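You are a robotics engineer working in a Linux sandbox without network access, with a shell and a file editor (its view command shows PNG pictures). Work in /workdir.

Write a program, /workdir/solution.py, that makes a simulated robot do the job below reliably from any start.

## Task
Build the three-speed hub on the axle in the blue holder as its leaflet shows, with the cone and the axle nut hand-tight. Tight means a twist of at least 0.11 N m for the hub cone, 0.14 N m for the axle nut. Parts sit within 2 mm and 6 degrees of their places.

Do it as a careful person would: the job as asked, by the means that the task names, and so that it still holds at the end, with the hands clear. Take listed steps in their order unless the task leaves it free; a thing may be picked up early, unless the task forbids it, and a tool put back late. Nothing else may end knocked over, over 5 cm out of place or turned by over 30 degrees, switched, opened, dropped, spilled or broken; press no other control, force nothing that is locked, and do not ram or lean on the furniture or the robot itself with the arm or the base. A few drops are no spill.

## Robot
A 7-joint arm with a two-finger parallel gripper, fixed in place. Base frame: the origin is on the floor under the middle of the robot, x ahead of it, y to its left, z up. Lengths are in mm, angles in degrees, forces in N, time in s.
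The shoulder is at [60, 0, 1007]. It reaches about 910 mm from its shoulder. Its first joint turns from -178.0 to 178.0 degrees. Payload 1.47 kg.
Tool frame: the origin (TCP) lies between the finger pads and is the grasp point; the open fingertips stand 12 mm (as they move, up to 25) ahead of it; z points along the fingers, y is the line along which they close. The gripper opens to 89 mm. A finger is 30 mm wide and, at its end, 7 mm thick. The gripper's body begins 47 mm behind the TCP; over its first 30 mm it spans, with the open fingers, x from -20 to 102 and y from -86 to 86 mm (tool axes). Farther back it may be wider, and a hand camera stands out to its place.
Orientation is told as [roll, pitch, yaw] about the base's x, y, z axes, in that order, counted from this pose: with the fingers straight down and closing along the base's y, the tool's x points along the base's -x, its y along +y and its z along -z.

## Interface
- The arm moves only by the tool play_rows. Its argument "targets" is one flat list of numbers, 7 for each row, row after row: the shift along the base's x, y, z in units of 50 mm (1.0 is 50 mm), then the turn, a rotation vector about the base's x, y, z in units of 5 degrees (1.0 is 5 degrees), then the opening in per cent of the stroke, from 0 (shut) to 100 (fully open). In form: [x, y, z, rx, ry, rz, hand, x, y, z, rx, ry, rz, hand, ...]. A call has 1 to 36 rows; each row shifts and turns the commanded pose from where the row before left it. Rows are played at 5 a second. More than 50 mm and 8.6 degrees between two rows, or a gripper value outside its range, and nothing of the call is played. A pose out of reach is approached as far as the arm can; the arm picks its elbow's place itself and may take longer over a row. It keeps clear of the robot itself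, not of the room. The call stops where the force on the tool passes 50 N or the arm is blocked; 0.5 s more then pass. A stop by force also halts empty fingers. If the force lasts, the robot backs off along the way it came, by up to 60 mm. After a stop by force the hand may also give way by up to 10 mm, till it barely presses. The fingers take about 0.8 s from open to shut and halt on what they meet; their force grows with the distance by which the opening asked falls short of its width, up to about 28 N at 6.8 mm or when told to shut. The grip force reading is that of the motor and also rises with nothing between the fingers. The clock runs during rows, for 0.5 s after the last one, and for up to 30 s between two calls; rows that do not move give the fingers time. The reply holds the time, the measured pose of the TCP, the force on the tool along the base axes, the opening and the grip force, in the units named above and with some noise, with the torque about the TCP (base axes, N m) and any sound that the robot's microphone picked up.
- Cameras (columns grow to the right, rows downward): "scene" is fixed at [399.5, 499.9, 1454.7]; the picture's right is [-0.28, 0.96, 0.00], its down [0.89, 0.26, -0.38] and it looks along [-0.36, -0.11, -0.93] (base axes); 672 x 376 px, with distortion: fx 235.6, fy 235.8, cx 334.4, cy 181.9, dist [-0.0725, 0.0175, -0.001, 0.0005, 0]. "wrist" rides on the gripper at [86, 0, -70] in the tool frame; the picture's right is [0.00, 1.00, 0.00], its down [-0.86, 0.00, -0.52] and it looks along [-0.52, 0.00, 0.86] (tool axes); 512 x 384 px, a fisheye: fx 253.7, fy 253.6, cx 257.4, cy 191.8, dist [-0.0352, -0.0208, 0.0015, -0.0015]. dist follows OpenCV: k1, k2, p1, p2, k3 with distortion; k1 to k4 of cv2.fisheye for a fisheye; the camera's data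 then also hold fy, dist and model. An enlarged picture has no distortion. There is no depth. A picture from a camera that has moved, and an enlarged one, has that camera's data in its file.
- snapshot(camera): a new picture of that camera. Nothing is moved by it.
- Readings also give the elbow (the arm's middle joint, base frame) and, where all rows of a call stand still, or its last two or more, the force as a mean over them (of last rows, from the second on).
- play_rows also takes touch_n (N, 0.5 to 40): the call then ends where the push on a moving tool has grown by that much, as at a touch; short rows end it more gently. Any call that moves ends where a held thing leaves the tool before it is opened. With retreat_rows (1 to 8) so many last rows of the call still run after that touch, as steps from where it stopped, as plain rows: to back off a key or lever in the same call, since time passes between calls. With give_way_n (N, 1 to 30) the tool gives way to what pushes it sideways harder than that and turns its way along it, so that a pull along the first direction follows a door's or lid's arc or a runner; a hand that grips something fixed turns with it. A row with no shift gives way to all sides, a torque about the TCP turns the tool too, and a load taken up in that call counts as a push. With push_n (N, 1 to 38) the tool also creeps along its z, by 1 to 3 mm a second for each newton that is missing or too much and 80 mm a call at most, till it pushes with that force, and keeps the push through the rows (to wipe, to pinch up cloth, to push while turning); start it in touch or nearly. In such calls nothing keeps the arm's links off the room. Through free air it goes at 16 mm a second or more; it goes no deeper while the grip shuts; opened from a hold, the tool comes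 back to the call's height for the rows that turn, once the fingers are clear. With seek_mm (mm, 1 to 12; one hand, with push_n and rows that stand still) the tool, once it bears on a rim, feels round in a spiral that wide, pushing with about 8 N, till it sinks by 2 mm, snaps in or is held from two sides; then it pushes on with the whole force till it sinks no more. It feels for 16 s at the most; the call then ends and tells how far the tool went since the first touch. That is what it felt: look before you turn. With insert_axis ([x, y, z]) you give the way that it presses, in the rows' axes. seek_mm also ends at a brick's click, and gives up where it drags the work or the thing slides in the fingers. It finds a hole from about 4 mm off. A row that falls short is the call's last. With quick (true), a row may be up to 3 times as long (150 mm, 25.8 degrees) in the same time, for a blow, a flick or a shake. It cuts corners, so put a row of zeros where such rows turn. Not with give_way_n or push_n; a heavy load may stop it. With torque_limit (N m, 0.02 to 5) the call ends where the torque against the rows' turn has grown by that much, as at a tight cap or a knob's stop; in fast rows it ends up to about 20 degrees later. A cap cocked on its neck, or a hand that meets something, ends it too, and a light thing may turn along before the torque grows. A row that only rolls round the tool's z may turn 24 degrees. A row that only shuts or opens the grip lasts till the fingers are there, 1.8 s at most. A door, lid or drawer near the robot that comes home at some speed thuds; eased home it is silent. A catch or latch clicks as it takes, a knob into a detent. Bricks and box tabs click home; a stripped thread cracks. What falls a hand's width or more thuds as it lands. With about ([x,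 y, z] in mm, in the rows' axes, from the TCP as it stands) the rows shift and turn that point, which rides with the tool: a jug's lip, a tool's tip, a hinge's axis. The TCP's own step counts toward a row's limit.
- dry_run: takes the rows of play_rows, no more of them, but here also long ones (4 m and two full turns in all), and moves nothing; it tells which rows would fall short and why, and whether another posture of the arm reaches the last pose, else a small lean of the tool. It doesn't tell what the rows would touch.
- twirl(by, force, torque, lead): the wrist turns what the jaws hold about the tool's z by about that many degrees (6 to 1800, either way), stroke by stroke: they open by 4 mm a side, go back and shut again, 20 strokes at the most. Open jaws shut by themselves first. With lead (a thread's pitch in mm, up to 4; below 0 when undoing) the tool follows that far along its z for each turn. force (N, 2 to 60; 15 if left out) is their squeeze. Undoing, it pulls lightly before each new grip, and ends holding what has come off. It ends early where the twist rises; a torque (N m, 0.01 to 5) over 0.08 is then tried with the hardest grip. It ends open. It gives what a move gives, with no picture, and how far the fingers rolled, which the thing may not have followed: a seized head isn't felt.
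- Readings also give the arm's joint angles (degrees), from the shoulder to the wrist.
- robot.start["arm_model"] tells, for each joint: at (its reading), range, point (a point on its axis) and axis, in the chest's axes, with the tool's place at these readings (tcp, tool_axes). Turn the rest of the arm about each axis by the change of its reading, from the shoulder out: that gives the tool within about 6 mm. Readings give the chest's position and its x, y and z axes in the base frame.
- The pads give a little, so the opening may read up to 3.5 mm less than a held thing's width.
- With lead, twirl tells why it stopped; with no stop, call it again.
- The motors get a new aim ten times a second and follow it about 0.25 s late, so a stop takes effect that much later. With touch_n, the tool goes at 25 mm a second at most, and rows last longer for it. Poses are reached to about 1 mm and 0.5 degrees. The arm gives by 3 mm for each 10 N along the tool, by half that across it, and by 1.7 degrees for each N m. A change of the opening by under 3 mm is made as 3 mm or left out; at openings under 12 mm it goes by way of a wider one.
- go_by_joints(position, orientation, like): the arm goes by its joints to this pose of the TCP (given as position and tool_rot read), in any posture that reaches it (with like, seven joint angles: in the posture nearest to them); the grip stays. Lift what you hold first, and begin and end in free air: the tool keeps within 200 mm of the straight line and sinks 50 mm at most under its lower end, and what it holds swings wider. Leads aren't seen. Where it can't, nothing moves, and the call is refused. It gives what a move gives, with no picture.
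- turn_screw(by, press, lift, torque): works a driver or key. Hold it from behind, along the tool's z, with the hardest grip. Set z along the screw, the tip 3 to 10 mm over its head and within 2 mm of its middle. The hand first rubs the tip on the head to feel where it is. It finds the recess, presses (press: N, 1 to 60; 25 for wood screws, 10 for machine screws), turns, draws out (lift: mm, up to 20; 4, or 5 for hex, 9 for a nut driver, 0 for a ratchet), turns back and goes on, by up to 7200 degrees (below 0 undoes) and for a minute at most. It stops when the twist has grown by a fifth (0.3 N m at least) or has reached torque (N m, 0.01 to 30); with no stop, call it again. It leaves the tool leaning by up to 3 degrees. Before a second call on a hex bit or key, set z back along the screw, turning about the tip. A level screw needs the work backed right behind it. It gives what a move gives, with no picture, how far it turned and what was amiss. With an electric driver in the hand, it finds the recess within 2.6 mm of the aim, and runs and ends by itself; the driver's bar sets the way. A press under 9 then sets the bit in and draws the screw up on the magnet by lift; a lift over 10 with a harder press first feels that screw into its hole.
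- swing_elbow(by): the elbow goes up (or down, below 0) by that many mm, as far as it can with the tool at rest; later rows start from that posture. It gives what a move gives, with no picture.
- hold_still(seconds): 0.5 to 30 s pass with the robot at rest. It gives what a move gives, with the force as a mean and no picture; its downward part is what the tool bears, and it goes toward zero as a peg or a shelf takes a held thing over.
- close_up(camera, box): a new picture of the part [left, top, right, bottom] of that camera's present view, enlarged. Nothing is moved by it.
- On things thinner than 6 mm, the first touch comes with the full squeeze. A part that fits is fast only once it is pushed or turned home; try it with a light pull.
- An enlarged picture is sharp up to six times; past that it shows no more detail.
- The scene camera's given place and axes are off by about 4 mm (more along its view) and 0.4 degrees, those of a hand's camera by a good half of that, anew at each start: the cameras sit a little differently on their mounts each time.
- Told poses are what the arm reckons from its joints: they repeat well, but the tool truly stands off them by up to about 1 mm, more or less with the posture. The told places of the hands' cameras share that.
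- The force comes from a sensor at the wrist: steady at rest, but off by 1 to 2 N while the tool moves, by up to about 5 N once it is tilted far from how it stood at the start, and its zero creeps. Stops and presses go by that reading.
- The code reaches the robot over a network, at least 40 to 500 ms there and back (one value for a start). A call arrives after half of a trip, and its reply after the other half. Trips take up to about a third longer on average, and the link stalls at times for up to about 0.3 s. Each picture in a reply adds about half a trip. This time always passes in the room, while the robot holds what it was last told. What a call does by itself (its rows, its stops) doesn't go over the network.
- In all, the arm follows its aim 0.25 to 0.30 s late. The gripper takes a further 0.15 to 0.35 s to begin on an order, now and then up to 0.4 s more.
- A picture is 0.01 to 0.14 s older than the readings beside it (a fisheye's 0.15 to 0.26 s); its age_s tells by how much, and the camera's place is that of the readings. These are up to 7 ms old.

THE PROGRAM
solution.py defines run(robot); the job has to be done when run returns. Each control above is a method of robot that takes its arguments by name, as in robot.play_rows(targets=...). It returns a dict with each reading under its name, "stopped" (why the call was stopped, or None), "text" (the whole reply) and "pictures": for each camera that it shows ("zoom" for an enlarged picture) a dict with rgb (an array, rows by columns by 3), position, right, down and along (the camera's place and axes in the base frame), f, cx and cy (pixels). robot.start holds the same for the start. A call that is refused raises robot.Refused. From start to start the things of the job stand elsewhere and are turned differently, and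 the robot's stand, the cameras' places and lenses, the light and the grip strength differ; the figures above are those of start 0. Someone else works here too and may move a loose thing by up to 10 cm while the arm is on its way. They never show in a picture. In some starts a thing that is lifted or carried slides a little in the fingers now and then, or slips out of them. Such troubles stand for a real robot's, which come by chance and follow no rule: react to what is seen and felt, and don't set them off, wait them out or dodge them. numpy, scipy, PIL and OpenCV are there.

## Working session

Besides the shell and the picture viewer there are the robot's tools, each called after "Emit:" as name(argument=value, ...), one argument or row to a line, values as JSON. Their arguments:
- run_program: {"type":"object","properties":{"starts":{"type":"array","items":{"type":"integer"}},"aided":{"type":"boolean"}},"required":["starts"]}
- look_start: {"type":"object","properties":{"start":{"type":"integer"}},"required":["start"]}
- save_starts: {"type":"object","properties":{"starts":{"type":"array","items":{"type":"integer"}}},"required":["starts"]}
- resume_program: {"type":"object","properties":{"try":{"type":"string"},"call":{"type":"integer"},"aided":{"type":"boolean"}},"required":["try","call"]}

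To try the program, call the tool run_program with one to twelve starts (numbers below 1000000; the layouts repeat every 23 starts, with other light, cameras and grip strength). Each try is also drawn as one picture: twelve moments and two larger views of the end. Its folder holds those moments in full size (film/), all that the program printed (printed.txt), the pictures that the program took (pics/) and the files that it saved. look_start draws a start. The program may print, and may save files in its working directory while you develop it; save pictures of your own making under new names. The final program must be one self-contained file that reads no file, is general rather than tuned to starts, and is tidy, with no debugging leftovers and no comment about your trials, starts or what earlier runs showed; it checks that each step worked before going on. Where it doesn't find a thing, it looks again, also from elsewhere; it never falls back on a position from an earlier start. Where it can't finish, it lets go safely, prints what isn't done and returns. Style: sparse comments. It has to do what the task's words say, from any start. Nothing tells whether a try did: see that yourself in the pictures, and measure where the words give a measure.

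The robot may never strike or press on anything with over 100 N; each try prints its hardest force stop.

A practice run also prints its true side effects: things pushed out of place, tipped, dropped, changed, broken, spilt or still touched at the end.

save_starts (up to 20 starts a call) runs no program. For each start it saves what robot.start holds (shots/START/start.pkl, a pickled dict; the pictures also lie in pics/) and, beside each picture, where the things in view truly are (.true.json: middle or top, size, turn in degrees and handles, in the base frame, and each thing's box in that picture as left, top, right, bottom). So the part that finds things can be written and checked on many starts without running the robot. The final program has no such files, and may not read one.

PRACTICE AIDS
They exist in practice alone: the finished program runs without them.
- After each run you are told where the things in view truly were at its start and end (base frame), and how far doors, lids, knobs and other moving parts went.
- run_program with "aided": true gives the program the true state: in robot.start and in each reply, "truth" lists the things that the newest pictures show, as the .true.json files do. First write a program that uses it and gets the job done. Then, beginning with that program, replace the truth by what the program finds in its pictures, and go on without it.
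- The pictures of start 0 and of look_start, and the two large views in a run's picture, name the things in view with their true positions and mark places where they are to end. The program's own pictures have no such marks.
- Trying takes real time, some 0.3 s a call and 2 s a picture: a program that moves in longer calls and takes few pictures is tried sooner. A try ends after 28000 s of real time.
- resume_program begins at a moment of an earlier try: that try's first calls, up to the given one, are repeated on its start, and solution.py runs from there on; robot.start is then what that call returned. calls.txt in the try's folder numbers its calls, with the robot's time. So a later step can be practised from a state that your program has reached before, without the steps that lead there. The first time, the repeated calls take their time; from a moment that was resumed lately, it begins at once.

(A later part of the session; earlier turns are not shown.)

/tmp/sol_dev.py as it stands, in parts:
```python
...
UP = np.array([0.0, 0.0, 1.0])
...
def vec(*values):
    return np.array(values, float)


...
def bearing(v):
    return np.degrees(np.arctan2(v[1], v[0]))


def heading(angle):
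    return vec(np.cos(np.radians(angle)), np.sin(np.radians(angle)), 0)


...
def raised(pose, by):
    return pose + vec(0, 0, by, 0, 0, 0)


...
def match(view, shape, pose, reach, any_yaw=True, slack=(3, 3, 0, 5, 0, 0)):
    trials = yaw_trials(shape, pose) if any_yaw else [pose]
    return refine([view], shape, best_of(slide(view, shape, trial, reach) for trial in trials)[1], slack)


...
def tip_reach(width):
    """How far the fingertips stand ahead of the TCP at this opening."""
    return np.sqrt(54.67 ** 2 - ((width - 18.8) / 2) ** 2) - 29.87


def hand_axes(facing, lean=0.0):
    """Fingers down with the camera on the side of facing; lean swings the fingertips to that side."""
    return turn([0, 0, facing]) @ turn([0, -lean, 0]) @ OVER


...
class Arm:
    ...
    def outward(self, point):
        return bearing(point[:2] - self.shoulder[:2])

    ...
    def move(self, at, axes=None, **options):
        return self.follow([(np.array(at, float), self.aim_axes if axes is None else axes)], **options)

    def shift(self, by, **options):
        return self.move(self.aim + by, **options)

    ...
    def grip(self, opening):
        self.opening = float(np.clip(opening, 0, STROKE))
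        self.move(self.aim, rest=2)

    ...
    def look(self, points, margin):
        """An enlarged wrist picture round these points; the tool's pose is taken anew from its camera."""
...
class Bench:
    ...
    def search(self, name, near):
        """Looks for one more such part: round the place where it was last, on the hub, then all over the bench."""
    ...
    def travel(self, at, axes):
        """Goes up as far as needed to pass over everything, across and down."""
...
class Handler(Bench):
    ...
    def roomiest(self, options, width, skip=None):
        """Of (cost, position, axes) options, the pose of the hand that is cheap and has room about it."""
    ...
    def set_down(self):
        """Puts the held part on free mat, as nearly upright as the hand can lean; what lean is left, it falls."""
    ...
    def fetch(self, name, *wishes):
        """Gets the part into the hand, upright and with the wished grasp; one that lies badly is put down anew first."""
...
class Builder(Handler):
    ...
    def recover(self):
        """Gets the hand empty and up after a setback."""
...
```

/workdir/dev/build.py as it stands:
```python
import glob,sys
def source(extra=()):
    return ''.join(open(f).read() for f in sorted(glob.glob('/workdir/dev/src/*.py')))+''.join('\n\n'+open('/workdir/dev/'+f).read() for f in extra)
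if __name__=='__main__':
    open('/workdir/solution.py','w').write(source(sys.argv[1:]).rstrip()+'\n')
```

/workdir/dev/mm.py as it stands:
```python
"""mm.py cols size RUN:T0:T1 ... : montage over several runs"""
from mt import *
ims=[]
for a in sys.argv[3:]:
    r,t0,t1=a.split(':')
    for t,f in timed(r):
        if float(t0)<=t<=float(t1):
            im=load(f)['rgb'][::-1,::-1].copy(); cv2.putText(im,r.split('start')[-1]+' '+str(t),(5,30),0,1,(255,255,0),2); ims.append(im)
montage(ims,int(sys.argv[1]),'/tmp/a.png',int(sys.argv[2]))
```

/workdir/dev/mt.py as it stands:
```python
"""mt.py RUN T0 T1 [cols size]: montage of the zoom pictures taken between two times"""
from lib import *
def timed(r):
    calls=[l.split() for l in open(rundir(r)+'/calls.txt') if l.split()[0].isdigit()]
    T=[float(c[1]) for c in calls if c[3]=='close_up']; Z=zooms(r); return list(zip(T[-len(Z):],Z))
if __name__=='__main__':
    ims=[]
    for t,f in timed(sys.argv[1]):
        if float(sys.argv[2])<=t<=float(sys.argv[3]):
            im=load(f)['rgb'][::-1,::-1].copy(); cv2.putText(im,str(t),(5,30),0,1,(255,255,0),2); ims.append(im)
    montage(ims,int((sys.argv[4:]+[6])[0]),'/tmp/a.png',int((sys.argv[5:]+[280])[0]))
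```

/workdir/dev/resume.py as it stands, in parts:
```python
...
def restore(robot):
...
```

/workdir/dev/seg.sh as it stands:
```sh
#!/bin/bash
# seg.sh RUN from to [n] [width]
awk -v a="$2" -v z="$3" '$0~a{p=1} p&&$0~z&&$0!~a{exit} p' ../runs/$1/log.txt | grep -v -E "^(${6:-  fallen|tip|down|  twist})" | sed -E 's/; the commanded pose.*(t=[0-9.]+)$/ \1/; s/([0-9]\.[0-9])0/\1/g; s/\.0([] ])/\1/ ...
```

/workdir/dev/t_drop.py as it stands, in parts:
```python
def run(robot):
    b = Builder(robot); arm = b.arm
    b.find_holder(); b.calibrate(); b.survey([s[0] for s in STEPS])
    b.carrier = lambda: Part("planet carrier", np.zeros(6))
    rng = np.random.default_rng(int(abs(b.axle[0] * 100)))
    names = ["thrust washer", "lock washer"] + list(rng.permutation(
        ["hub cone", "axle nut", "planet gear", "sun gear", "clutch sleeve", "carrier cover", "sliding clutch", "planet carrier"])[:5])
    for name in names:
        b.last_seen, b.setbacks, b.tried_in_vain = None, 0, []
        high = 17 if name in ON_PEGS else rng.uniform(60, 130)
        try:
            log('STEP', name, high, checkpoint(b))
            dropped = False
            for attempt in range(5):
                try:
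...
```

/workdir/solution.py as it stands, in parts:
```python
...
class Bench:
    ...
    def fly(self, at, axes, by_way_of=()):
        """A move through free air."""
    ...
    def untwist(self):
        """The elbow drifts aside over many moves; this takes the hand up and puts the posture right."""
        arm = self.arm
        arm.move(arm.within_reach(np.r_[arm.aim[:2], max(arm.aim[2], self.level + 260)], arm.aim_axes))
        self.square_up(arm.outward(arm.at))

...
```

Emit:
run_program(
  starts=[1,3,4,8,10,12],
)

```text
start 1: the program crashed; ended at 73 s after 33 calls; force stops 0; side effects: none; picture: runs/038_start1/film.png
truly, at the start (base frame, mm): small ball cage middle [78.0, 549.0, 761.0], turned -39.0 degrees; sprocket driver middle [231.0, 378.0, 753.0], turned 40.0 degrees; large ball cage middle [51.0, 646.0, 743.0], turned 80.0 degrees; ball ring middle [235.0, 559.0, 747.0], turned -147.0 degrees; clutch sleeve middle [469.0, 485.0, 745.0], turned 87.0 degrees; sliding clutch middle [284.0, 655.0, 744.0], turned -100.0 degrees; planet carrier middle [254.0, 762.0, 751.0], turned -47.0 degrees; planet gear middle [412.0, 425.0, 744.0], turned 84.0 degrees; gear ring middle [371.0, 269.0, 746.0], turned -155.0 degrees; carrier cover middle [454.0, 366.0, 745.0], turned 34.0 degrees; thrust washer middle [149.0, 491.0, 760.0], turned -39.0 degrees; hub shell middle [596.0, 339.0, 774.0], turned 119.0 degrees; small ball cage middle [114.0, 520.0, 761.0], turned -39.0 degrees; lock washer middle [185.0, 462.0, 760.0], turned -39.0 degrees; hub cone middle [277.0, 432.0, 747.0], turned 125.0 degrees; axle nut middle [468.0, 212.0, 744.0], turned -163.0 degrees
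truly, at the end (base frame, mm): small ball cage middle [78.0, 549.0, 761.0], turned -39.0 degrees; sprocket driver middle [231.0, 378.0, 753.0], turned 40.0 degrees; large ball cage middle [51.0, 646.0, 743.0], turned 80.0 degrees; ball ring middle [235.0, 559.0, 747.0], turned -147.0 degrees; clutch sleeve middle [469.0, 485.0, 745.0], turned 87.0 degrees; sliding clutch middle [284.0, 655.0, 744.0], turned -100.0 degrees; planet carrier middle [254.0, 762.0, 751.0], turned -47.0 degrees; sun gear middle [357.0, 387.0, 744.0], turned 117.0 degrees; planet gear middle [426.0, 527.0, 744.0], turned 49.0 degrees; planet gear middle [482.0, 306.0, 744.0], turned -8.0 degrees; planet gear middle [412.0, 425.0, 744.0], turned 84.0 degrees; gear ring middle [371.0, 269.0, 746.0], turned -155.0 degrees; carrier cover middle [454.0, 366.0, 745.0], turned 34.0 degrees; thrust washer middle [149.0, 491.0, 760.0], turned -39.0 degrees; hub shell middle [596.0, 339.0, 774.0], turned 119.0 degrees; small ball cage middle [114.0, 520.0, 761.0], turned -39.0 degrees
Traceback (most recent call last):
  File "solution.py", line 1767, in run
    log('STEP', name, high, checkpoint(b))
                            ~~~~~~~~~~^^^
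  File "solution.py", line 84, in checkpoint
    pickle.dump((state, arm), open("state_%07.1f.pkl" % b.arm.reply["time"], "wb"))
    ~~~~~~~~~~~^^^^^^^^^^^^^^^^^^^^^^^^^^^^^^^^^^^^^^^^^^^^^^^^^^^^^^^^^^^^^^^^^^^^
AttributeError: Can't get local object 'run.<locals>.<lambda>'

start 3: the program crashed; ended at 59 s after 33 calls; force stops 0; side effects: none; picture: runs/038_start3/film.png
truly, at the start (base frame, mm): small ball cage middle [442.0, 428.0, 761.0], turned -92.0 degrees; sprocket driver middle [560.0, 537.0, 753.0], turned -176.0 degrees; large ball cage middle [487.0, 217.0, 743.0], turned 39.0 degrees; ball ring middle [617.0, 320.0, 747.0], turned 108.0 degrees; clutch sleeve middle [548.0, 386.0, 745.0], turned 175.0 degrees; sliding clutch middle [702.0, 375.0, 744.0], turned -112.0 degrees; planet carrier middle [693.0, 453.0, 751.0], turned 1.0 degrees; sun gear middle [506.0, 383.0, 744.0], turned 22.0 degrees; planet gear middle [446.0, 26.0, 744.0], turned 152.0 degrees; planet gear middle [380.0, 240.0, 744.0], turned 3.0 degrees; gear ring middle [600.0, 58.0, 746.0], turned -39.0 degrees; carrier cover middle [695.0, 225.0, 745.0], turned -67.0 degrees; thrust washer middle [439.0, 336.0, 760.0], turned -92.0 degrees; hub shell middle [453.0, 100.0, 774.0], turned -25.0 degrees; small ball cage middle [440.0, 382.0, 761.0], turned -92.0 degrees; lock washer middle [437.0, 290.0, 760.0], turned -92.0 degrees
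truly, at the end (base frame, mm): small ball cage middle [442.0, 428.0, 761.0], turned -92.0 degrees; sprocket driver middle [560.0, 537.0, 753.0], turned -176.0 degrees; large ball cage middle [487.0, 217.0, 743.0], turned 39.0 degrees; ball ring middle [617.0, 320.0, 747.0], turned 108.0 degrees; clutch sleeve middle [548.0, 386.0, 745.0], turned 175.0 degrees; sliding clutch middle [702.0, 375.0, 744.0], turned -112.0 degrees; planet carrier middle [693.0, 453.0, 751.0], turned 1.0 degrees; sun gear middle [506.0, 383.0, 744.0], turned 22.0 degrees; planet gear middle [446.0, 26.0, 744.0], turned 152.0 degrees; planet gear middle [529.0, -18.0, 744.0], turned -179.0 degrees; gear ring middle [600.0, 58.0, 746.0], turned -39.0 degrees; carrier cover middle [695.0, 225.0, 745.0], turned -67.0 degrees; thrust washer middle [439.0, 336.0, 760.0], turned -92.0 degrees; hub shell middle [453.0, 100.0, 774.0], turned -25.0 degrees; small ball cage middle [440.0, 382.0, 761.0], turned -92.0 degrees; lock washer middle [437.0, 290.0, 760.0], turned -92.0 degrees
Traceback (most recent call last):
  File "solution.py", line 1767, in run
    log('STEP', name, high, checkpoint(b))
                            ~~~~~~~~~~^^^
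  File "solution.py", line 84, in checkpoint
    pickle.dump((state, arm), open("state_%07.1f.pkl" % b.arm.reply["time"], "wb"))
    ~~~~~~~~~~~^^^^^^^^^^^^^^^^^^^^^^^^^^^^^^^^^^^^^^^^^^^^^^^^^^^^^^^^^^^^^^^^^^^^
AttributeError: Can't get local object 'run.<locals>.<lambda>'

start 4: the program crashed; ended at 59 s after 33 calls; force stops 0; side effects: none; picture: runs/038_start4/film.png
truly, at the start (base frame, mm): small ball cage middle [45.0, 554.0, 761.0], turned -46.0 degrees; sprocket driver middle [239.0, 766.0, 753.0], turned 48.0 degrees; large ball cage middle [113.0, 720.0, 743.0], turned 104.0 degrees; ball ring middle [384.0, 352.0, 747.0], turned -158.0 degrees; clutch sleeve middle [323.0, 270.0, 745.0], turned -44.0 degrees; sliding clutch middle [231.0, 550.0, 744.0], turned -9.0 degrees; planet carrier middle [207.0, 654.0, 751.0], turned 53.0 degrees; sun gear middle [97.0, 655.0, 744.0], turned 72.0 degrees; planet gear middle [429.0, 525.0, 744.0], turned -112.0 degrees; planet gear middle [513.0, 209.0, 744.0], turned 151.0 degrees; planet gear middle [269.0, 583.0, 744.0], turned 78.0 degrees; gear ring middle [300.0, 420.0, 746.0], turned -175.0 degrees; carrier cover middle [682.0, 415.0, 745.0], turned -73.0 degrees; thrust washer middle [109.0, 488.0, 760.0], turned -46.0 degrees; hub shell middle [480.0, 429.0, 774.0], turned -85.0 degrees; small ball cage middle [77.0, 521.0, 761.0], turned -46.0 degrees
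truly, at the end (base frame, mm): small ball cage middle [45.0, 554.0, 761.0], turned -46.0 degrees; sprocket driver middle [239.0, 766.0, 753.0], turned 48.0 degrees; large ball cage middle [113.0, 720.0, 743.0], turned 104.0 degrees; ball ring middle [384.0, 352.0, 747.0], turned -158.0 degrees; clutch sleeve middle [323.0, 270.0, 745.0], turned -44.0 degrees; sliding clutch middle [231.0, 550.0, 744.0], turned -9.0 degrees; planet carrier middle [207.0, 654.0, 751.0], turned 53.0 degrees; sun gear middle [97.0, 655.0, 744.0], turned 72.0 degrees; planet gear middle [429.0, 525.0, 744.0], turned -112.0 degrees; planet gear middle [513.0, 209.0, 744.0], turned 151.0 degrees; planet gear middle [269.0, 583.0, 744.0], turned 78.0 degrees; gear ring middle [300.0, 420.0, 746.0], turned -175.0 degrees; carrier cover middle [682.0, 415.0, 745.0], turned -73.0 degrees; thrust washer middle [109.0, 488.0, 760.0], turned -46.0 degrees; hub shell middle [480.0, 429.0, 774.0], turned -85.0 degrees; small ball cage middle [77.0, 521.0, 761.0], turned -46.0 degrees
Traceback (most recent call last):
  File "solution.py", line 1767, in run
    log('STEP', name, high, checkpoint(b))
                            ~~~~~~~~~~^^^
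  File "solution.py", line 84, in checkpoint
    pickle.dump((state, arm), open("state_%07.1f.pkl" % b.arm.reply["time"], "wb"))
    ~~~~~~~~~~~^^^^^^^^^^^^^^^^^^^^^^^^^^^^^^^^^^^^^^^^^^^^^^^^^^^^^^^^^^^^^^^^^^^^
AttributeError: Can't get local object 'run.<locals>.<lambda>'

start 8: the program crashed; ended at 67 s after 33 calls; force stops 0; side effects: none; picture: runs/038_start8/film.png
truly, at the start (base frame, mm): small ball cage middle [567.0, 42.0, 761.0], turned -134.0 degrees; sprocket driver middle [673.0, -35.0, 753.0], turned 176.0 degrees; large ball cage middle [361.0, -144.0, 743.0], turned -117.0 degrees; ball ring middle [626.0, -279.0, 747.0], turned 137.0 degrees; sliding clutch middle [704.0, 68.0, 744.0], turned 140.0 degrees; planet carrier middle [774.0, -103.0, 751.0], turned 136.0 degrees; planet gear middle [333.0, -392.0, 744.0], turned -141.0 degrees; planet gear middle [395.0, -227.0, 744.0], turned -142.0 degrees; planet gear middle [309.0, -323.0, 744.0], turned 35.0 degrees; gear ring middle [264.0, -373.0, 746.0], turned -104.0 degrees; carrier cover middle [445.0, -182.0, 745.0], turned -179.0 degrees; thrust washer middle [503.0, -24.0, 760.0], turned -134.0 degrees; hub shell middle [403.0, -426.0, 774.0], turned 13.0 degrees; small ball cage middle [535.0, 9.0, 761.0], turned -134.0 degrees; lock washer middle [471.0, -57.0, 760.0], turned -134.0 degrees; hub cone middle [437.0, -550.0, 747.0], turned 32.0 degrees
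truly, at the end (base frame, mm): small ball cage middle [567.0, 42.0, 761.0], turned -134.0 degrees; sprocket driver middle [673.0, -35.0, 753.0], turned 176.0 degrees; large ball cage middle [361.0, -144.0, 743.0], turned -117.0 degrees; ball ring middle [626.0, -279.0, 747.0], turned 137.0 degrees; clutch sleeve middle [871.0, -143.0, 745.0], turned 88.0 degrees; sliding clutch middle [704.0, 68.0, 744.0], turned 140.0 degrees; planet carrier middle [774.0, -103.0, 751.0], turned 136.0 degrees; sun gear middle [541.0, -63.0, 744.0], turned 35.0 degrees; planet gear middle [333.0, -392.0, 744.0], turned -141.0 degrees; planet gear middle [395.0, -227.0, 744.0], turned -142.0 degrees; planet gear middle [309.0, -323.0, 744.0], turned 35.0 degrees; gear ring middle [264.0, -373.0, 746.0], turned -104.0 degrees; carrier cover middle [445.0, -182.0, 745.0], turned -179.0 degrees; thrust washer middle [503.0, -24.0, 760.0], turned -134.0 degrees; hub shell middle [403.0, -426.0, 774.0], turned 13.0 degrees; small ball cage middle [535.0, 9.0, 761.0], turned -134.0 degrees
Traceback (most recent call last):
  File "solution.py", line 1767, in run
    log('STEP', name, high, checkpoint(b))
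                            ~~~~~~~~~~^^^
  File "solution.py", line 84, in checkpoint
    pickle.dump((state, arm), open("state_%07.1f.pkl" % b.arm.reply["time"], "wb"))
    ~~~~~~~~~~~^^^^^^^^^^^^^^^^^^^^^^^^^^^^^^^^^^^^^^^^^^^^^^^^^^^^^^^^^^^^^^^^^^^^
AttributeError: Can't get local object 'run.<locals>.<lambda>'

start 10: the program crashed; ended at 64 s after 33 calls; force stops 0; side effects: none; picture: runs/038_start10/film.png
truly, at the start (base frame, mm): small ball cage middle [616.0, 97.0, 761.0], turned -135.0 degrees; sprocket driver middle [672.0, -214.0, 753.0], turned 76.0 degrees; large ball cage middle [663.0, -31.0, 743.0], turned 26.0 degrees; ball ring middle [783.0, -37.0, 747.0], turned 42.0 degrees; sliding clutch middle [589.0, -323.0, 744.0], turned -98.0 degrees; planet carrier middle [742.0, 113.0, 751.0], turned 132.0 degrees; sun gear middle [483.0, -155.0, 744.0], turned 6.0 degrees; planet gear middle [208.0, -305.0, 744.0], turned -79.0 degrees; planet gear middle [469.0, -98.0, 744.0], turned 69.0 degrees; planet gear middle [523.0, -141.0, 744.0], turned -73.0 degrees; gear ring middle [422.0, -132.0, 746.0], turned -115.0 degrees; carrier cover middle [734.0, -131.0, 745.0], turned -26.0 degrees; thrust washer middle [551.0, 33.0, 760.0], turned -135.0 degrees; hub shell middle [383.0, -269.0, 774.0], turned -146.0 degrees; small ball cage middle [584.0, 65.0, 761.0], turned -135.0 degrees; lock washer middle [518.0, 0.0, 760.0], turned -135.0 degrees
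truly, at the end (base frame, mm): small ball cage middle [616.0, 97.0, 761.0], turned -135.0 degrees; sprocket driver middle [672.0, -214.0, 753.0], turned 76.0 degrees; large ball cage middle [663.0, -31.0, 743.0], turned 26.0 degrees; ball ring middle [783.0, -37.0, 747.0], turned 42.0 degrees; clutch sleeve middle [786.0, 65.0, 745.0], turned -74.0 degrees; sliding clutch middle [589.0, -323.0, 744.0], turned -98.0 degrees; planet carrier middle [742.0, 113.0, 751.0], turned 132.0 degrees; sun gear middle [483.0, -155.0, 744.0], turned 6.0 degrees; planet gear middle [208.0, -305.0, 744.0], turned -79.0 degrees; planet gear middle [523.0, -141.0, 744.0], turned -73.0 degrees; gear ring middle [422.0, -132.0, 746.0], turned -115.0 degrees; carrier cover middle [734.0, -131.0, 745.0], turned -26.0 degrees; thrust washer middle [551.0, 33.0, 760.0], turned -135.0 degrees; hub shell middle [383.0, -269.0, 774.0], turned -146.0 degrees; small ball cage middle [584.0, 65.0, 761.0], turned -135.0 degrees; lock washer middle [518.0, 0.0, 760.0], turned -135.0 degrees
Traceback (most recent call last):
  File "solution.py", line 1767, in run
    log('STEP', name, high, checkpoint(b))
                            ~~~~~~~~~~^^^
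  File "solution.py", line 84, in checkpoint
    pickle.dump((state, arm), open("state_%07.1f.pkl" % b.arm.reply["time"], "wb"))
    ~~~~~~~~~~~^^^^^^^^^^^^^^^^^^^^^^^^^^^^^^^^^^^^^^^^^^^^^^^^^^^^^^^^^^^^^^^^^^^^
AttributeError: Can't get local object 'run.<locals>.<lambda>'

start 12: the program crashed; ended at 58 s after 33 calls; force stops 0; side effects: none; picture: runs/038_start12/film.png
truly, at the start (base frame, mm): small ball cage middle [464.0, 547.0, 761.0], turned -87.0 degrees; sprocket driver middle [595.0, 429.0, 753.0], turned 107.0 degrees; large ball cage middle [696.0, 400.0, 743.0], turned -125.0 degrees; ball ring middle [712.0, 238.0, 747.0], turned 20.0 degrees; clutch sleeve middle [584.0, 204.0, 745.0], turned -131.0 degrees; sliding clutch middle [543.0, 130.0, 744.0], turned 20.0 degrees; planet carrier middle [523.0, 655.0, 751.0], turned -89.0 degrees; sun gear middle [719.0, 468.0, 744.0], turned 116.0 degrees; planet gear middle [450.0, 138.0, 744.0], turned 165.0 degrees; gear ring middle [513.0, 251.0, 746.0], turned -142.0 degrees; carrier cover middle [547.0, 335.0, 745.0], turned -13.0 degrees; thrust washer middle [469.0, 455.0, 760.0], turned -87.0 degrees; hub shell middle [689.0, 38.0, 774.0], turned -82.0 degrees; small ball cage middle [466.0, 501.0, 761.0], turned -87.0 degrees; lock washer middle [472.0, 409.0, 760.0], turned -87.0 degrees; hub cone middle [825.0, -5.0, 747.0], turned -166.0 degrees
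truly, at the end (base frame, mm): small ball cage middle [464.0, 547.0, 761.0], turned -87.0 degrees; sprocket driver middle [595.0, 429.0, 753.0], turned 107.0 degrees; large ball cage middle [696.0, 400.0, 743.0], turned -125.0 degrees; ball ring middle [712.0, 238.0, 747.0], turned 20.0 degrees; clutch sleeve middle [584.0, 204.0, 745.0], turned -131.0 degrees; sliding clutch middle [543.0, 130.0, 744.0], turned 20.0 degrees; planet carrier middle [523.0, 655.0, 751.0], turned -89.0 degrees; sun gear middle [719.0, 468.0, 744.0], turned 116.0 degrees; planet gear middle [450.0, 138.0, 744.0], turned 165.0 degrees; planet gear middle [511.0, 37.0, 744.0], turned -101.0 degrees; planet gear middle [716.0, 114.0, 744.0], turned -144.0 degrees; gear ring middle [513.0, 251.0, 746.0], turned -142.0 degrees; carrier cover middle [547.0, 335.0, 745.0], turned -13.0 degrees; thrust washer middle [469.0, 455.0, 760.0], turned -87.0 degrees; hub shell middle [689.0, 38.0, 774.0], turned -82.0 degrees; small ball cage middle [466.0, 501.0, 761.0], turned -87.0 degrees
Traceback (most recent call last):
  File "solution.py", line 1767, in run
    log('STEP', name, high, checkpoint(b))
                            ~~~~~~~~~~^^^
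  File "solution.py", line 84, in checkpoint
    pickle.dump((state, arm), open("state_%07.1f.pkl" % b.arm.reply["time"], "wb"))
    ~~~~~~~~~~~^^^^^^^^^^^^^^^^^^^^^^^^^^^^^^^^^^^^^^^^^^^^^^^^^^^^^^^^^^^^^^^^^^^^
AttributeError: Can't get local object 'run.<locals>.<lambda>'
```

```bash
cd /workdir/dev
sed -i 's/b.carrier = lambda: Part/Builder.carrier = lambda self: Part/; s/+ list(rng.permutation(/+ (rng.permutation(/; s/"planet carrier"\])\[:5\])/"planet carrier"])[:5]).tolist()/' t_drop.py; sed -n 1,8p t_drop.py; python3 build.py t_drop.py; python3 -m pyflakes ../solution.py 2>&1 | head
```

```text
def run(robot):
    b = Builder(robot); arm = b.arm
    b.find_holder(); b.calibrate(); b.survey([s[0] for s in STEPS])
    Builder.carrier = lambda self: Part("planet carrier", np.zeros(6))
    rng = np.random.default_rng(int(abs(b.axle[0] * 100)))
    names = ["thrust washer", "lock washer"] + (rng.permutation(
        ["hub cone", "axle nut", "planet gear", "sun gear", "clutch sleeve", "carrier cover", "sliding clutch", "planet carrier"])[:5]).tolist()
    for name in names:
python3.13: No module named pyflakes
```

Emit:
run_program(
  starts=[1,10],
)

```text
start 1: the program ran to its end; ended at 616 s after 281 calls; force stops 0; side effects: none; picture: runs/039_start1/film.png
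truly, at the start (base frame, mm): small ball cage middle [78.0, 549.0, 761.0], turned -39.0 degrees; sprocket driver middle [231.0, 378.0, 753.0], turned 40.0 degrees; large ball cage middle [51.0, 646.0, 743.0], turned 80.0 degrees; ball ring middle [235.0, 559.0, 747.0], turned -147.0 degrees; clutch sleeve middle [469.0, 485.0, 745.0], turned 87.0 degrees; sliding clutch middle [284.0, 655.0, 744.0], turned -100.0 degrees; planet carrier middle [254.0, 762.0, 751.0], turned -47.0 degrees; planet gear middle [412.0, 425.0, 744.0], turned 84.0 degrees; gear ring middle [371.0, 269.0, 746.0], turned -155.0 degrees; carrier cover middle [454.0, 366.0, 745.0], turned 34.0 degrees; thrust washer middle [149.0, 491.0, 760.0], turned -39.0 degrees; hub shell middle [596.0, 339.0, 774.0], turned 119.0 degrees; small ball cage middle [114.0, 520.0, 761.0], turned -39.0 degrees; lock washer middle [185.0, 462.0, 760.0], turned -39.0 degrees; hub cone middle [277.0, 432.0, 747.0], turned 125.0 degrees; axle nut middle [468.0, 212.0, 744.0], turned -163.0 degrees
truly, at the end (base frame, mm): small ball cage middle [78.0, 549.0, 761.0], turned -39.0 degrees; sprocket driver middle [231.0, 378.0, 753.0], turned 40.0 degrees; large ball cage middle [51.0, 646.0, 743.0], turned 80.0 degrees; ball ring middle [235.0, 559.0, 747.0], turned -147.0 degrees; clutch sleeve middle [469.0, 485.0, 745.0], turned 87.0 degrees; sliding clutch middle [422.0, 350.0, 744.0], turned -136.0 degrees; planet carrier middle [276.0, 656.0, 751.0], turned -60.0 degrees; sun gear middle [357.0, 387.0, 744.0], turned 117.0 degrees; planet gear middle [426.0, 527.0, 744.0], turned 49.0 degrees; planet gear middle [482.0, 306.0, 744.0], turned -8.0 degrees; planet gear middle [412.0, 425.0, 744.0],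 turned 84.0 degrees; carrier cover middle [490.0, 395.0, 745.0], turned 35.0 degrees; thrust washer middle [306.0, 328.0, 741.0], turned -58.0 degrees; hub shell middle [596.0, 339.0, 774.0], turned 119.0 degrees; small ball cage middle [113.0, 520.0, 761.0], turned -39.0 degrees; lock washer middle [233.0, 466.0, 741.0], turned -81.0 degrees
thrust washer 17 ok 1; lock washer FAILED; carrier cover 100 ok 1; sliding clutch 79 ok 1; planet carrier 98 ok 1; hub cone 129 TROUBLE the hand cannot get at the hub cone; axle nut 69 ok 1;

start 10: the program ran to its end; ended at 542 s after 283 calls; force stops 0; side effects: none; picture: runs/039_start10/film.png
truly, at the start (base frame, mm): small ball cage middle [616.0, 97.0, 761.0], turned -135.0 degrees; sprocket driver middle [672.0, -214.0, 753.0], turned 76.0 degrees; large ball cage middle [663.0, -31.0, 743.0], turned 26.0 degrees; ball ring middle [783.0, -37.0, 747.0], turned 42.0 degrees; sliding clutch middle [589.0, -323.0, 744.0], turned -98.0 degrees; planet carrier middle [742.0, 113.0, 751.0], turned 132.0 degrees; sun gear middle [483.0, -155.0, 744.0], turned 6.0 degrees; planet gear middle [208.0, -305.0, 744.0], turned -79.0 degrees; planet gear middle [469.0, -98.0, 744.0], turned 69.0 degrees; planet gear middle [523.0, -141.0, 744.0], turned -73.0 degrees; gear ring middle [422.0, -132.0, 746.0], turned -115.0 degrees; carrier cover middle [734.0, -131.0, 745.0], turned -26.0 degrees; thrust washer middle [551.0, 33.0, 760.0], turned -135.0 degrees; hub shell middle [383.0, -269.0, 774.0], turned -146.0 degrees; small ball cage middle [584.0, 65.0, 761.0], turned -135.0 degrees; lock washer middle [518.0, 0.0, 760.0], turned -135.0 degrees
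truly, at the end (base frame, mm): small ball cage middle [616.0, 97.0, 761.0], turned -135.0 degrees; sprocket driver middle [672.0, -214.0, 753.0], turned 76.0 degrees; large ball cage middle [663.0, -31.0, 743.0], turned 26.0 degrees; ball ring middle [783.0, -37.0, 747.0], turned 42.0 degrees; sliding clutch middle [657.0, -111.0, 744.0], turned -11.0 degrees; planet carrier middle [412.0, -452.0, 751.0], turned 66.0 degrees; planet gear middle [208.0, -305.0, 744.0], turned -79.0 degrees; planet gear middle [523.0, -141.0, 744.0], turned -73.0 degrees; gear ring middle [422.0, -132.0, 746.0], turned -115.0 degrees; carrier cover middle [354.0, -373.0, 745.0], turned -82.0 degrees; hub shell middle [383.0, -269.0, 774.0], turned -146.0 degrees; small ball cage middle [584.0, 65.0, 761.0], turned -135.0 degrees; lock washer middle [474.0, -292.0, 741.0], turned 177.0 degrees; hub cone middle [282.0, -280.0, 747.0], turned 159.0 degrees; axle nut middle [460.0, -365.0, 744.0], turned 55.0 degrees; hub leaflet middle [746.0, -384.0, 873.0], turned -135.0 degrees
thrust washer 17 ok 2; lock washer FAILED; sliding clutch 85 ok 1; sun gear 72 ok 1; clutch sleeve 79 TROUBLE the hand cannot get at the clutch sleeve; carrier cover 122 ok 1; planet carrier 66 ok 1;
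```

```bash
cd /workdir/dev; ./seg.sh 039_start1 "STEP lock" "STEP carrier c" 14 110 "  fallen|tip|near|exam"; ./seg.sh 039_start10 "STEP thrust" "STEP sliding" 20 110 "  fallen|tip|near|exam"; echo; ./seg.sh 039_start1 "STEP hub cone" "STEP axle"; ./seg.sh 039_start10 "STEP clutch" "STEP carrier c"; python3 mm.py 4 480 039_start1:100:135 039_start10:100:140
```

```text
STEP lock washer 17 t=155.7
down [-0 0.63 0.3] None [0.1 0 0.2]
shut 19.9 28 [0.4 0.2 0.2] 0.55 [-0.76 0.2 21.71] t 168.4
SETBACK let go [-124 -18.89 53.9] 28.3 None t=175.3
down [0.08 0.56 1.1] None [-0.4 -0.6 2.7]
SETBACK the fingers did not close on the part [-123 -18.69 26.6] 8.8 None t=201.2
down [0.01 -0.49 1.3] None [-0.3 -0.6 2.7]
SETBACK the fingers did not close on the part [-124 -22.19 26.6] 8.4 None t=230.2
down [0.61 -0.13 1.2] None [0.2 0.4 2.6]
SETBACK the fingers did not close on the part [-122 -21.09 26.6] 7.2 None t=260.9
down [0.07 0.17 1] None [-0.3 -0.2 2.5]
SETBACK the fingers did not close on the part [-121 -14.09 26.8] 7.2 None t=288.9
STEP thrust washer 17 t=64.2
down [-0.36 -0.59 -0.78] None [-0.4 0.3 -0.2]
shut 21.8 27.9 [-0.2 0.3 0.3] 0.63 [-0.49 -0.07 20.84] t 95.8
SETBACK let go [-24.49 127 52.3] 29.4 None t=101.8
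down [0.77 -0.14 0.92] None [-0.9 0.7 2.7]
SETBACK the fingers did not close on the part [-22.19 122 24.7] 9.6 None t=121.7
down [0.27 -0.42 0.82] None [-0.6 0.1 2.4]
shut 21.8 28.2 [-0.7 0.3 3] 0.68 [-0.31 -0.1 24.98] t 148.0
set down [589 -66.49 765] 0.06 0.06 [0.63 0.19 0.42] [-23 30 17 113 -14 38 9]
STEP lock washer 17 t=158.8
down [0.5 -0.17 -0.9] None [-0.6 0.2 0.1]
shut 19.8 27.6 [-0.3 0.3 -0.1] 0.56 [-0.42 -0.29 20.45] t 169.7
SETBACK let go [-64.29 -85 52.7] 28.5 None t=177.3
down [0.67 -0.46 1.2] None [0.4 -0.1 2.2]
SETBACK the fingers did not close on the part [-71.79 -84.1 26.5] 8.3 None t=200.7
down [-0.04 0.21 1.3] None [-0.4 0.2 2.7]
SETBACK the fingers did not close on the part [-71.59 -84 26.6] 8 None t=223.6
down [0.61 -0.59 1.2] None [-0.2 0.3 2.1]
SETBACK the fingers did not close on the part [-71.79 -79.7 26.5] 8 None t=247.1
down [-0.38 -0.09 1] None [-0.6 0.3 2.2]

STEP hub cone 129 t=516.3
near hub cone 0.72 [276 431 740 0 0 0] [48 16 15 125 -6 39 4]
shut 22.8 27.6 [-0.1 -0.5 0.3] 0.58 [0.02 0.29 29.3] t 529.4
SETBACK let go [-87.22 -48.29 174] 30.8 None t=536.3
examine [192 433 752] [194 439 764 159 -15.81 -87.8]
TROUBLE the hand cannot get at the hub cone
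STEP clutch sleeve 79.83 t=373.1
near clutch sleeve 0.75 [786 64.59 740 0 0 0] [1 54 7 65 -10 49 15]
shut 14.7 28.7 [-0.2 -0.4 0.1] 0.7 [-1.04 -0.08 26.95] t 386.0
set down [711 36.87 767] 5.8 5.8 [0.32 0.03 -0.22] [0 45 4 85 -8 44 36]
near clutch sleeve 0.76 [713 35.96 740 -2.18 0 0] [-4 46 11 76 -10 57 5]
shut 14.7 27.4 [-0.2 -0.4 -0.1] 0.71 [0.09 -0.12 26.17] t 407.6
SETBACK let go [-128 8.4 121] 22.7 None t=415.8
examine [393 -200 751] [397 -202 748 113 -52.02 -70.08]
TROUBLE the hand cannot get at the clutch sleeve
```

View /tmp/a.png

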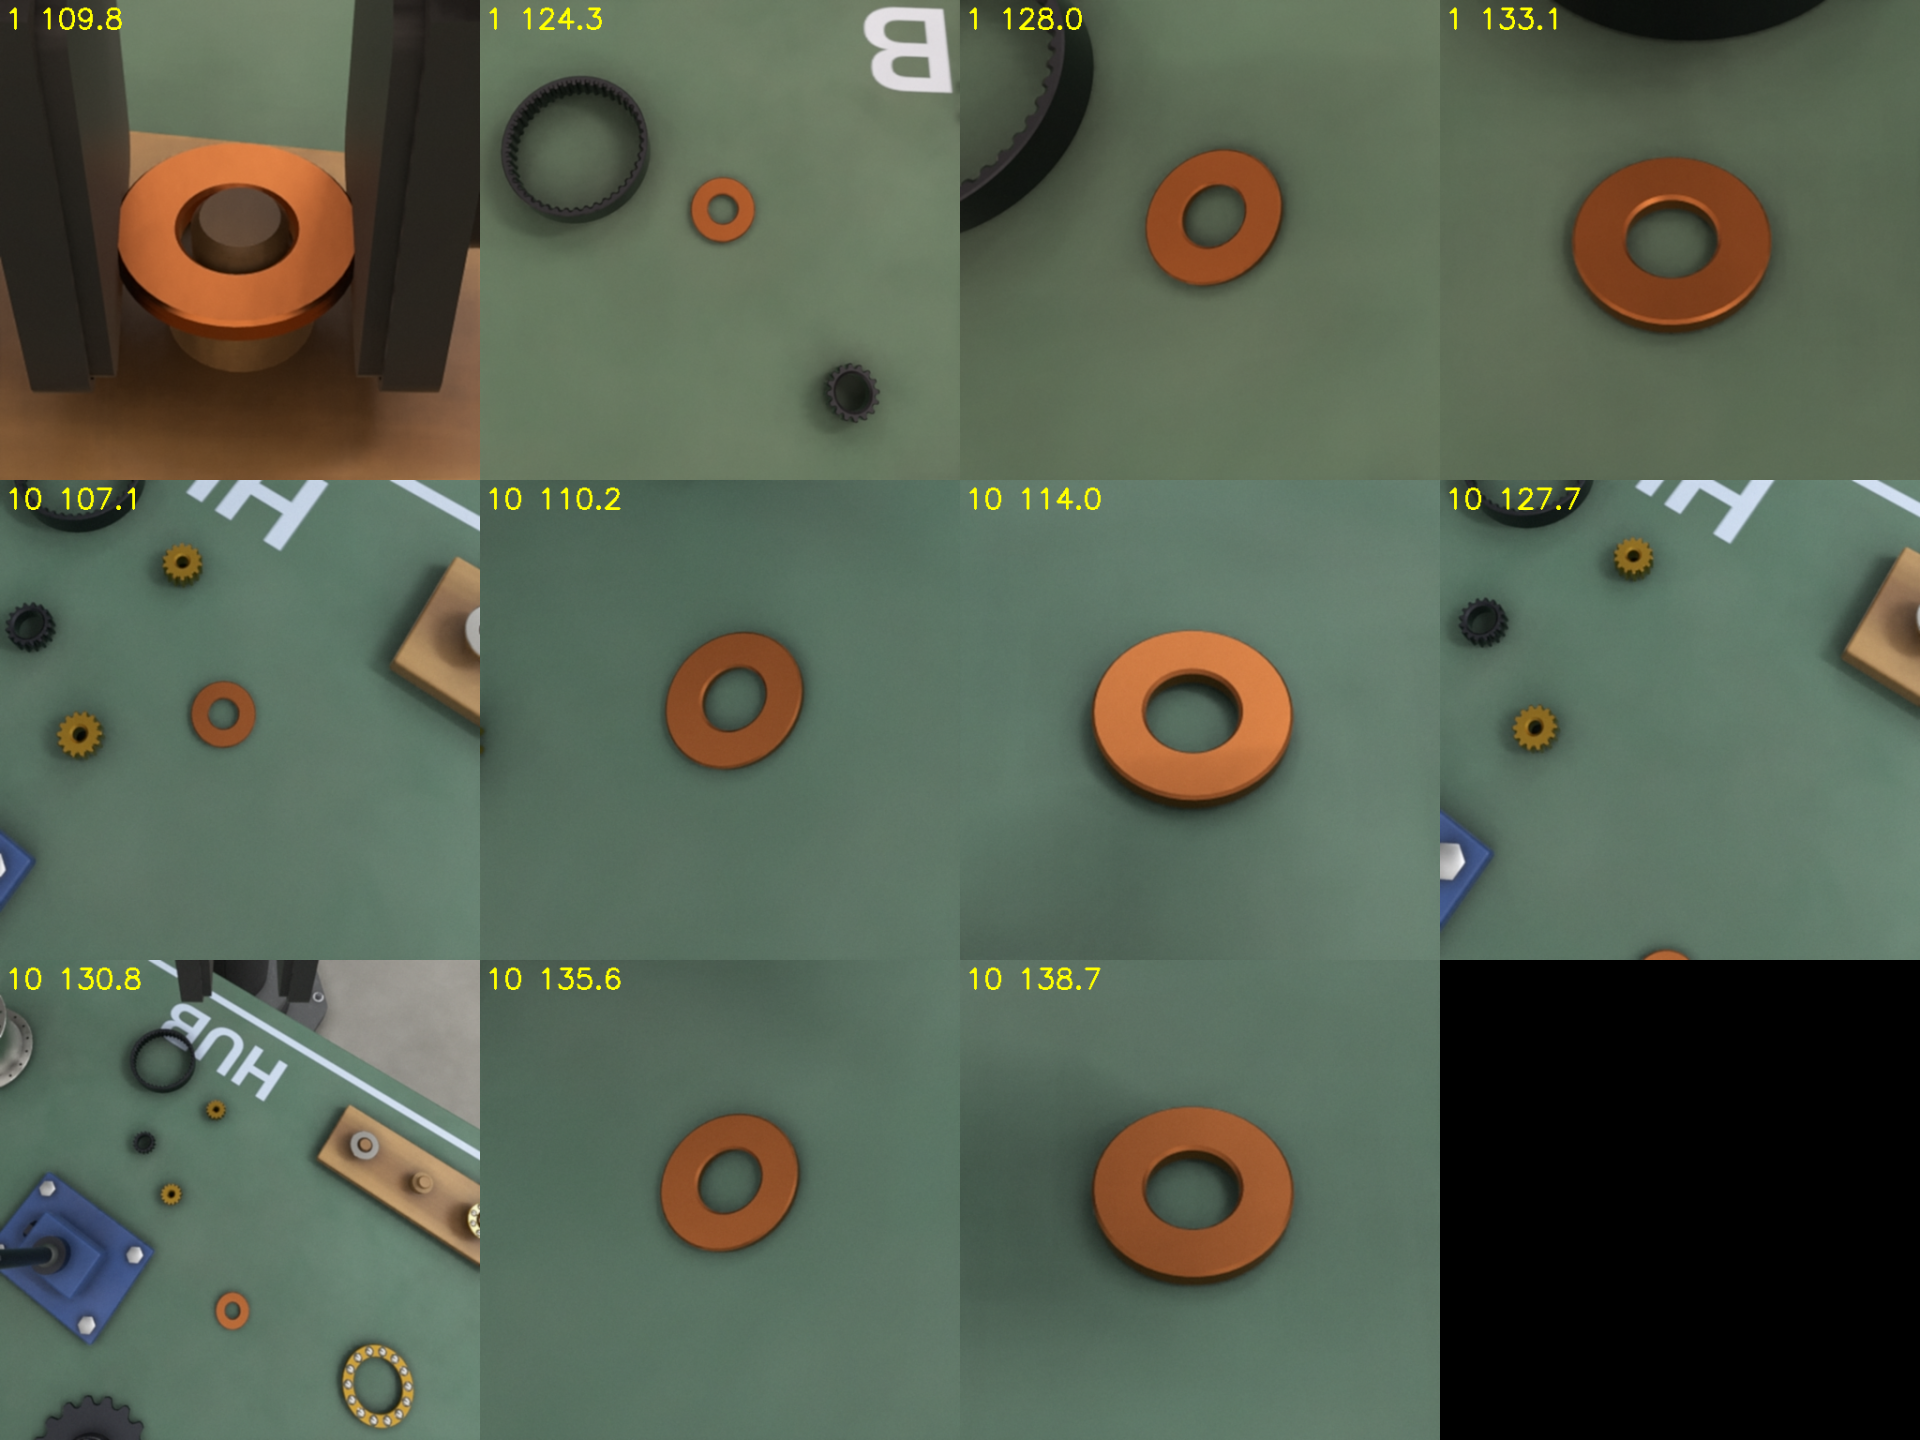

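```bash
cd /workdir/dev
cat > t_flat.py <<'EOF'
def run(robot):
    b = restore(robot); arm = b.arm
    b.recover(); name = "lock washer"; near = b.last_seen; w = 20
    part = b.search(name, near)
    for lean, short, ahead in [(0, 2, 0), (0, 1, 0), (0, 3.5, 0), (38, 12, 0.5), (38, 3, 0.5), (38, 12, 2), (20, 12, 1), (20, 3, 1), (45, 12, 0), (8, 3, 3), (0, 2, 0), (38, 12, 0.5)]:
        facing = arm.outward(part.pose) + (-70 if lean > 15 else 0); axes = hand_axes(facing, lean)
        def place(): return part.pose[:3] - 1.2 * UP - axes @ vec(-15 * (lean > 0), 0, tip_reach(w)) - ahead * heading(facing)
        arm.opening = w + 24; b.travel(place() + 40 * UP, axes)
        s, part.pose = match(arm.look(part.middle, 30), part.shape, part.pose, 15)
        if s < .45:
            part = b.search(name, part.middle); b.travel(place() + 40 * UP, axes)
        at = place(); arm.opening = w + 9
        arm.move(at + 4 * UP, axes, step=5, touch_n=4); arm.move(at, axes, step=1, rest=1); z = arm.at[2]; f = arm.force[2]
        arm.grip(w - short); r = [arm.width, arm.reply['grip_force'], arm.at[2] - z]
        arm.look(part.middle, 18)
        arm.shift(20 * UP, step=7); r.append(arm.width)
        s, p = match(arm.look(part.middle + 20 * UP, 18), part.shape, raised(part.pose, 19), 3)
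        print(lean, short, ahead, 'press %.1f' % f, np.round(r, 1), 'seen %.2f' % s)
        arm.shift(-19 * UP, step=5); arm.grip(w + 8); arm.shift(20 * UP)
EOF
python3 resume.py 039_start1 175.3 t_flat.py
```

```text
039_start1 ['72', '175.3', 's', 'play_rows'] 175.3
```

Emit:
resume_program(
  try="039_start1",
  call=72,
)

```text
start 1: the program ran to its end; ended at 425 s after 139 calls; force stops 0; side effects: none; picture: runs/040_start1/film.png
truly, at the start (base frame, mm): small ball cage middle [78.0, 549.0, 761.0], turned -39.0 degrees; sprocket driver middle [231.0, 378.0, 753.0], turned 40.0 degrees; large ball cage middle [51.0, 646.0, 743.0], turned 80.0 degrees; ball ring middle [235.0, 559.0, 747.0], turned -147.0 degrees; clutch sleeve middle [469.0, 485.0, 745.0], turned 87.0 degrees; sliding clutch middle [284.0, 655.0, 744.0], turned -100.0 degrees; planet carrier middle [254.0, 762.0, 751.0], turned -47.0 degrees; planet gear middle [412.0, 425.0, 744.0], turned 84.0 degrees; gear ring middle [371.0, 269.0, 746.0], turned -155.0 degrees; carrier cover middle [454.0, 366.0, 745.0], turned 34.0 degrees; thrust washer middle [149.0, 491.0, 760.0], turned -39.0 degrees; hub shell middle [596.0, 339.0, 774.0], turned 119.0 degrees; small ball cage middle [114.0, 520.0, 761.0], turned -39.0 degrees; lock washer middle [185.0, 462.0, 760.0], turned -39.0 degrees; hub cone middle [277.0, 432.0, 747.0], turned 125.0 degrees; axle nut middle [468.0, 212.0, 744.0], turned -163.0 degrees
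truly, at the end (base frame, mm): small ball cage middle [120.0, 541.0, 761.0], turned -41.0 degrees; sprocket driver middle [231.0, 378.0, 753.0], turned 40.0 degrees; large ball cage middle [51.0, 646.0, 743.0], turned 80.0 degrees; ball ring middle [235.0, 559.0, 747.0], turned -147.0 degrees; clutch sleeve middle [469.0, 485.0, 745.0], turned 87.0 degrees; sliding clutch middle [284.0, 655.0, 744.0], turned -100.0 degrees; planet carrier middle [254.0, 762.0, 751.0], turned -47.0 degrees; sun gear middle [357.0, 387.0, 744.0], turned 117.0 degrees; planet gear middle [426.0, 527.0, 744.0], turned 49.0 degrees; planet gear middle [482.0, 306.0, 744.0], turned -8.0 degrees; planet gear middle [412.0, 425.0, 744.0], turned 84.0 degrees; gear ring middle [371.0, 269.0, 746.0], turned -155.0 degrees; carrier cover middle [454.0, 366.0, 745.0], turned 34.0 degrees; thrust washer middle [306.0, 328.0, 741.0], turned -58.0 degrees; hub shell middle [596.0, 339.0, 774.0], turned 119.0 degrees; small ball cage middle [154.0, 511.0, 761.0], turned -41.0 degrees
0 2 0 press 10.4 [19.6  0.6 -3.3 17.6] seen 0.08
0 1 0 press 17.2 [20.8  2.9 -1.1 19.2] seen 0.04
0 3.5 0 press 13.8 [18.8  2.7 -1.9 16.8] seen 0.14
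38 12 0.5 press 8.3 [ 1.2  1.  -0.3  8.8] seen 0.36
38 3 0.5 press 3.5 [19.6  7.3  0.1 19.6] seen 0.66
38 12 2 press 5.5 [7.2 0.  0.1 7.6] seen 0.16
20 12 1 press 3.3 [22.8 27.5  0.3 22.8] seen 0.08
20 3 1 press 3.6 [22.8 16.1  0.2 22.8] seen 0.13
45 12 0 press 3.7 [19.6 27.6  0.2 19.6] seen 0.68
8 3 3 press 5.5 [19.6  5.8 -3.5 19.6] seen 0.57
0 2 0 press 6.0 [18.4  1.1  0.  18. ] seen 0.05
38 12 0.5 press 3.5 [19.6 27.9  0.  19.6] seen 0.59
```

```bash
cd /workdir/dev; cat > t_flat.py <<'EOF'
def run(robot):
    b = restore(robot); arm = b.arm
    name = "lock washer"; w = 20
    b.fetch(name, [0]); b.set_down(); part = b.loose.pop(0)
    for lean, short, ahead in [(0, 3, 0), (0, 2, 0), (38, 12, 0.5), (38, 12, 2), (38, 12, -1), (20, 12, 1), (20, 12, 3), (10, 12, 2), (10, 3, 2), (54, 12, 0)] * 2:
        def plan(): 
            return b.roomiest([(abs(a), part.pose[:3] - 1.0 * UP - hand_axes(f, lean) @ vec(-15 * (lean > 0), 0, tip_reach(w)) - ahead * heading(f), hand_axes(f, lean))
                for a in range(-120, 121, 10) for f in [arm.outward(part.pose) + a]], w + 9)
        at, axes = plan(); arm.opening = w + 24; b.travel(at + 40 * UP, axes)
        s, part.pose = match(arm.look(part.middle, 30), part.shape, part.pose, 15)
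        if s < .45: part = b.search(name, part.middle)
        at, axes = plan(); arm.opening = w + 9; b.travel(at + 15 * UP, axes)
        arm.move(at + 4 * UP, axes, step=5, touch_n=4); arm.move(at, axes, step=1, rest=1); z = arm.at[2]; f = arm.force[2]; e = (arm.at - at) @ heading(bearing(axes[:, 0]))
        arm.grip(w - short); r = [arm.width, arm.reply['grip_force'], arm.at[2] - z]
        arm.shift(20 * UP, step=7); r.append(arm.width)
        s, p = match(arm.look(part.middle + 20 * UP, 18), part.shape, raised(part.pose, 19), 3)
        print(lean, short, ahead, 'off %.1f press %.1f' % (e, f), np.round(r, 1), 'seen %.2f' % s)
        arm.shift(-18 * UP, step=5); arm.grip(w + 8); arm.shift(20 * UP)
EOF
python3 resume.py 039_start1 155.7 t_flat.py
```

```text
039_start1 ['62', '155.7', 's', 'play_rows'] 155.7
```

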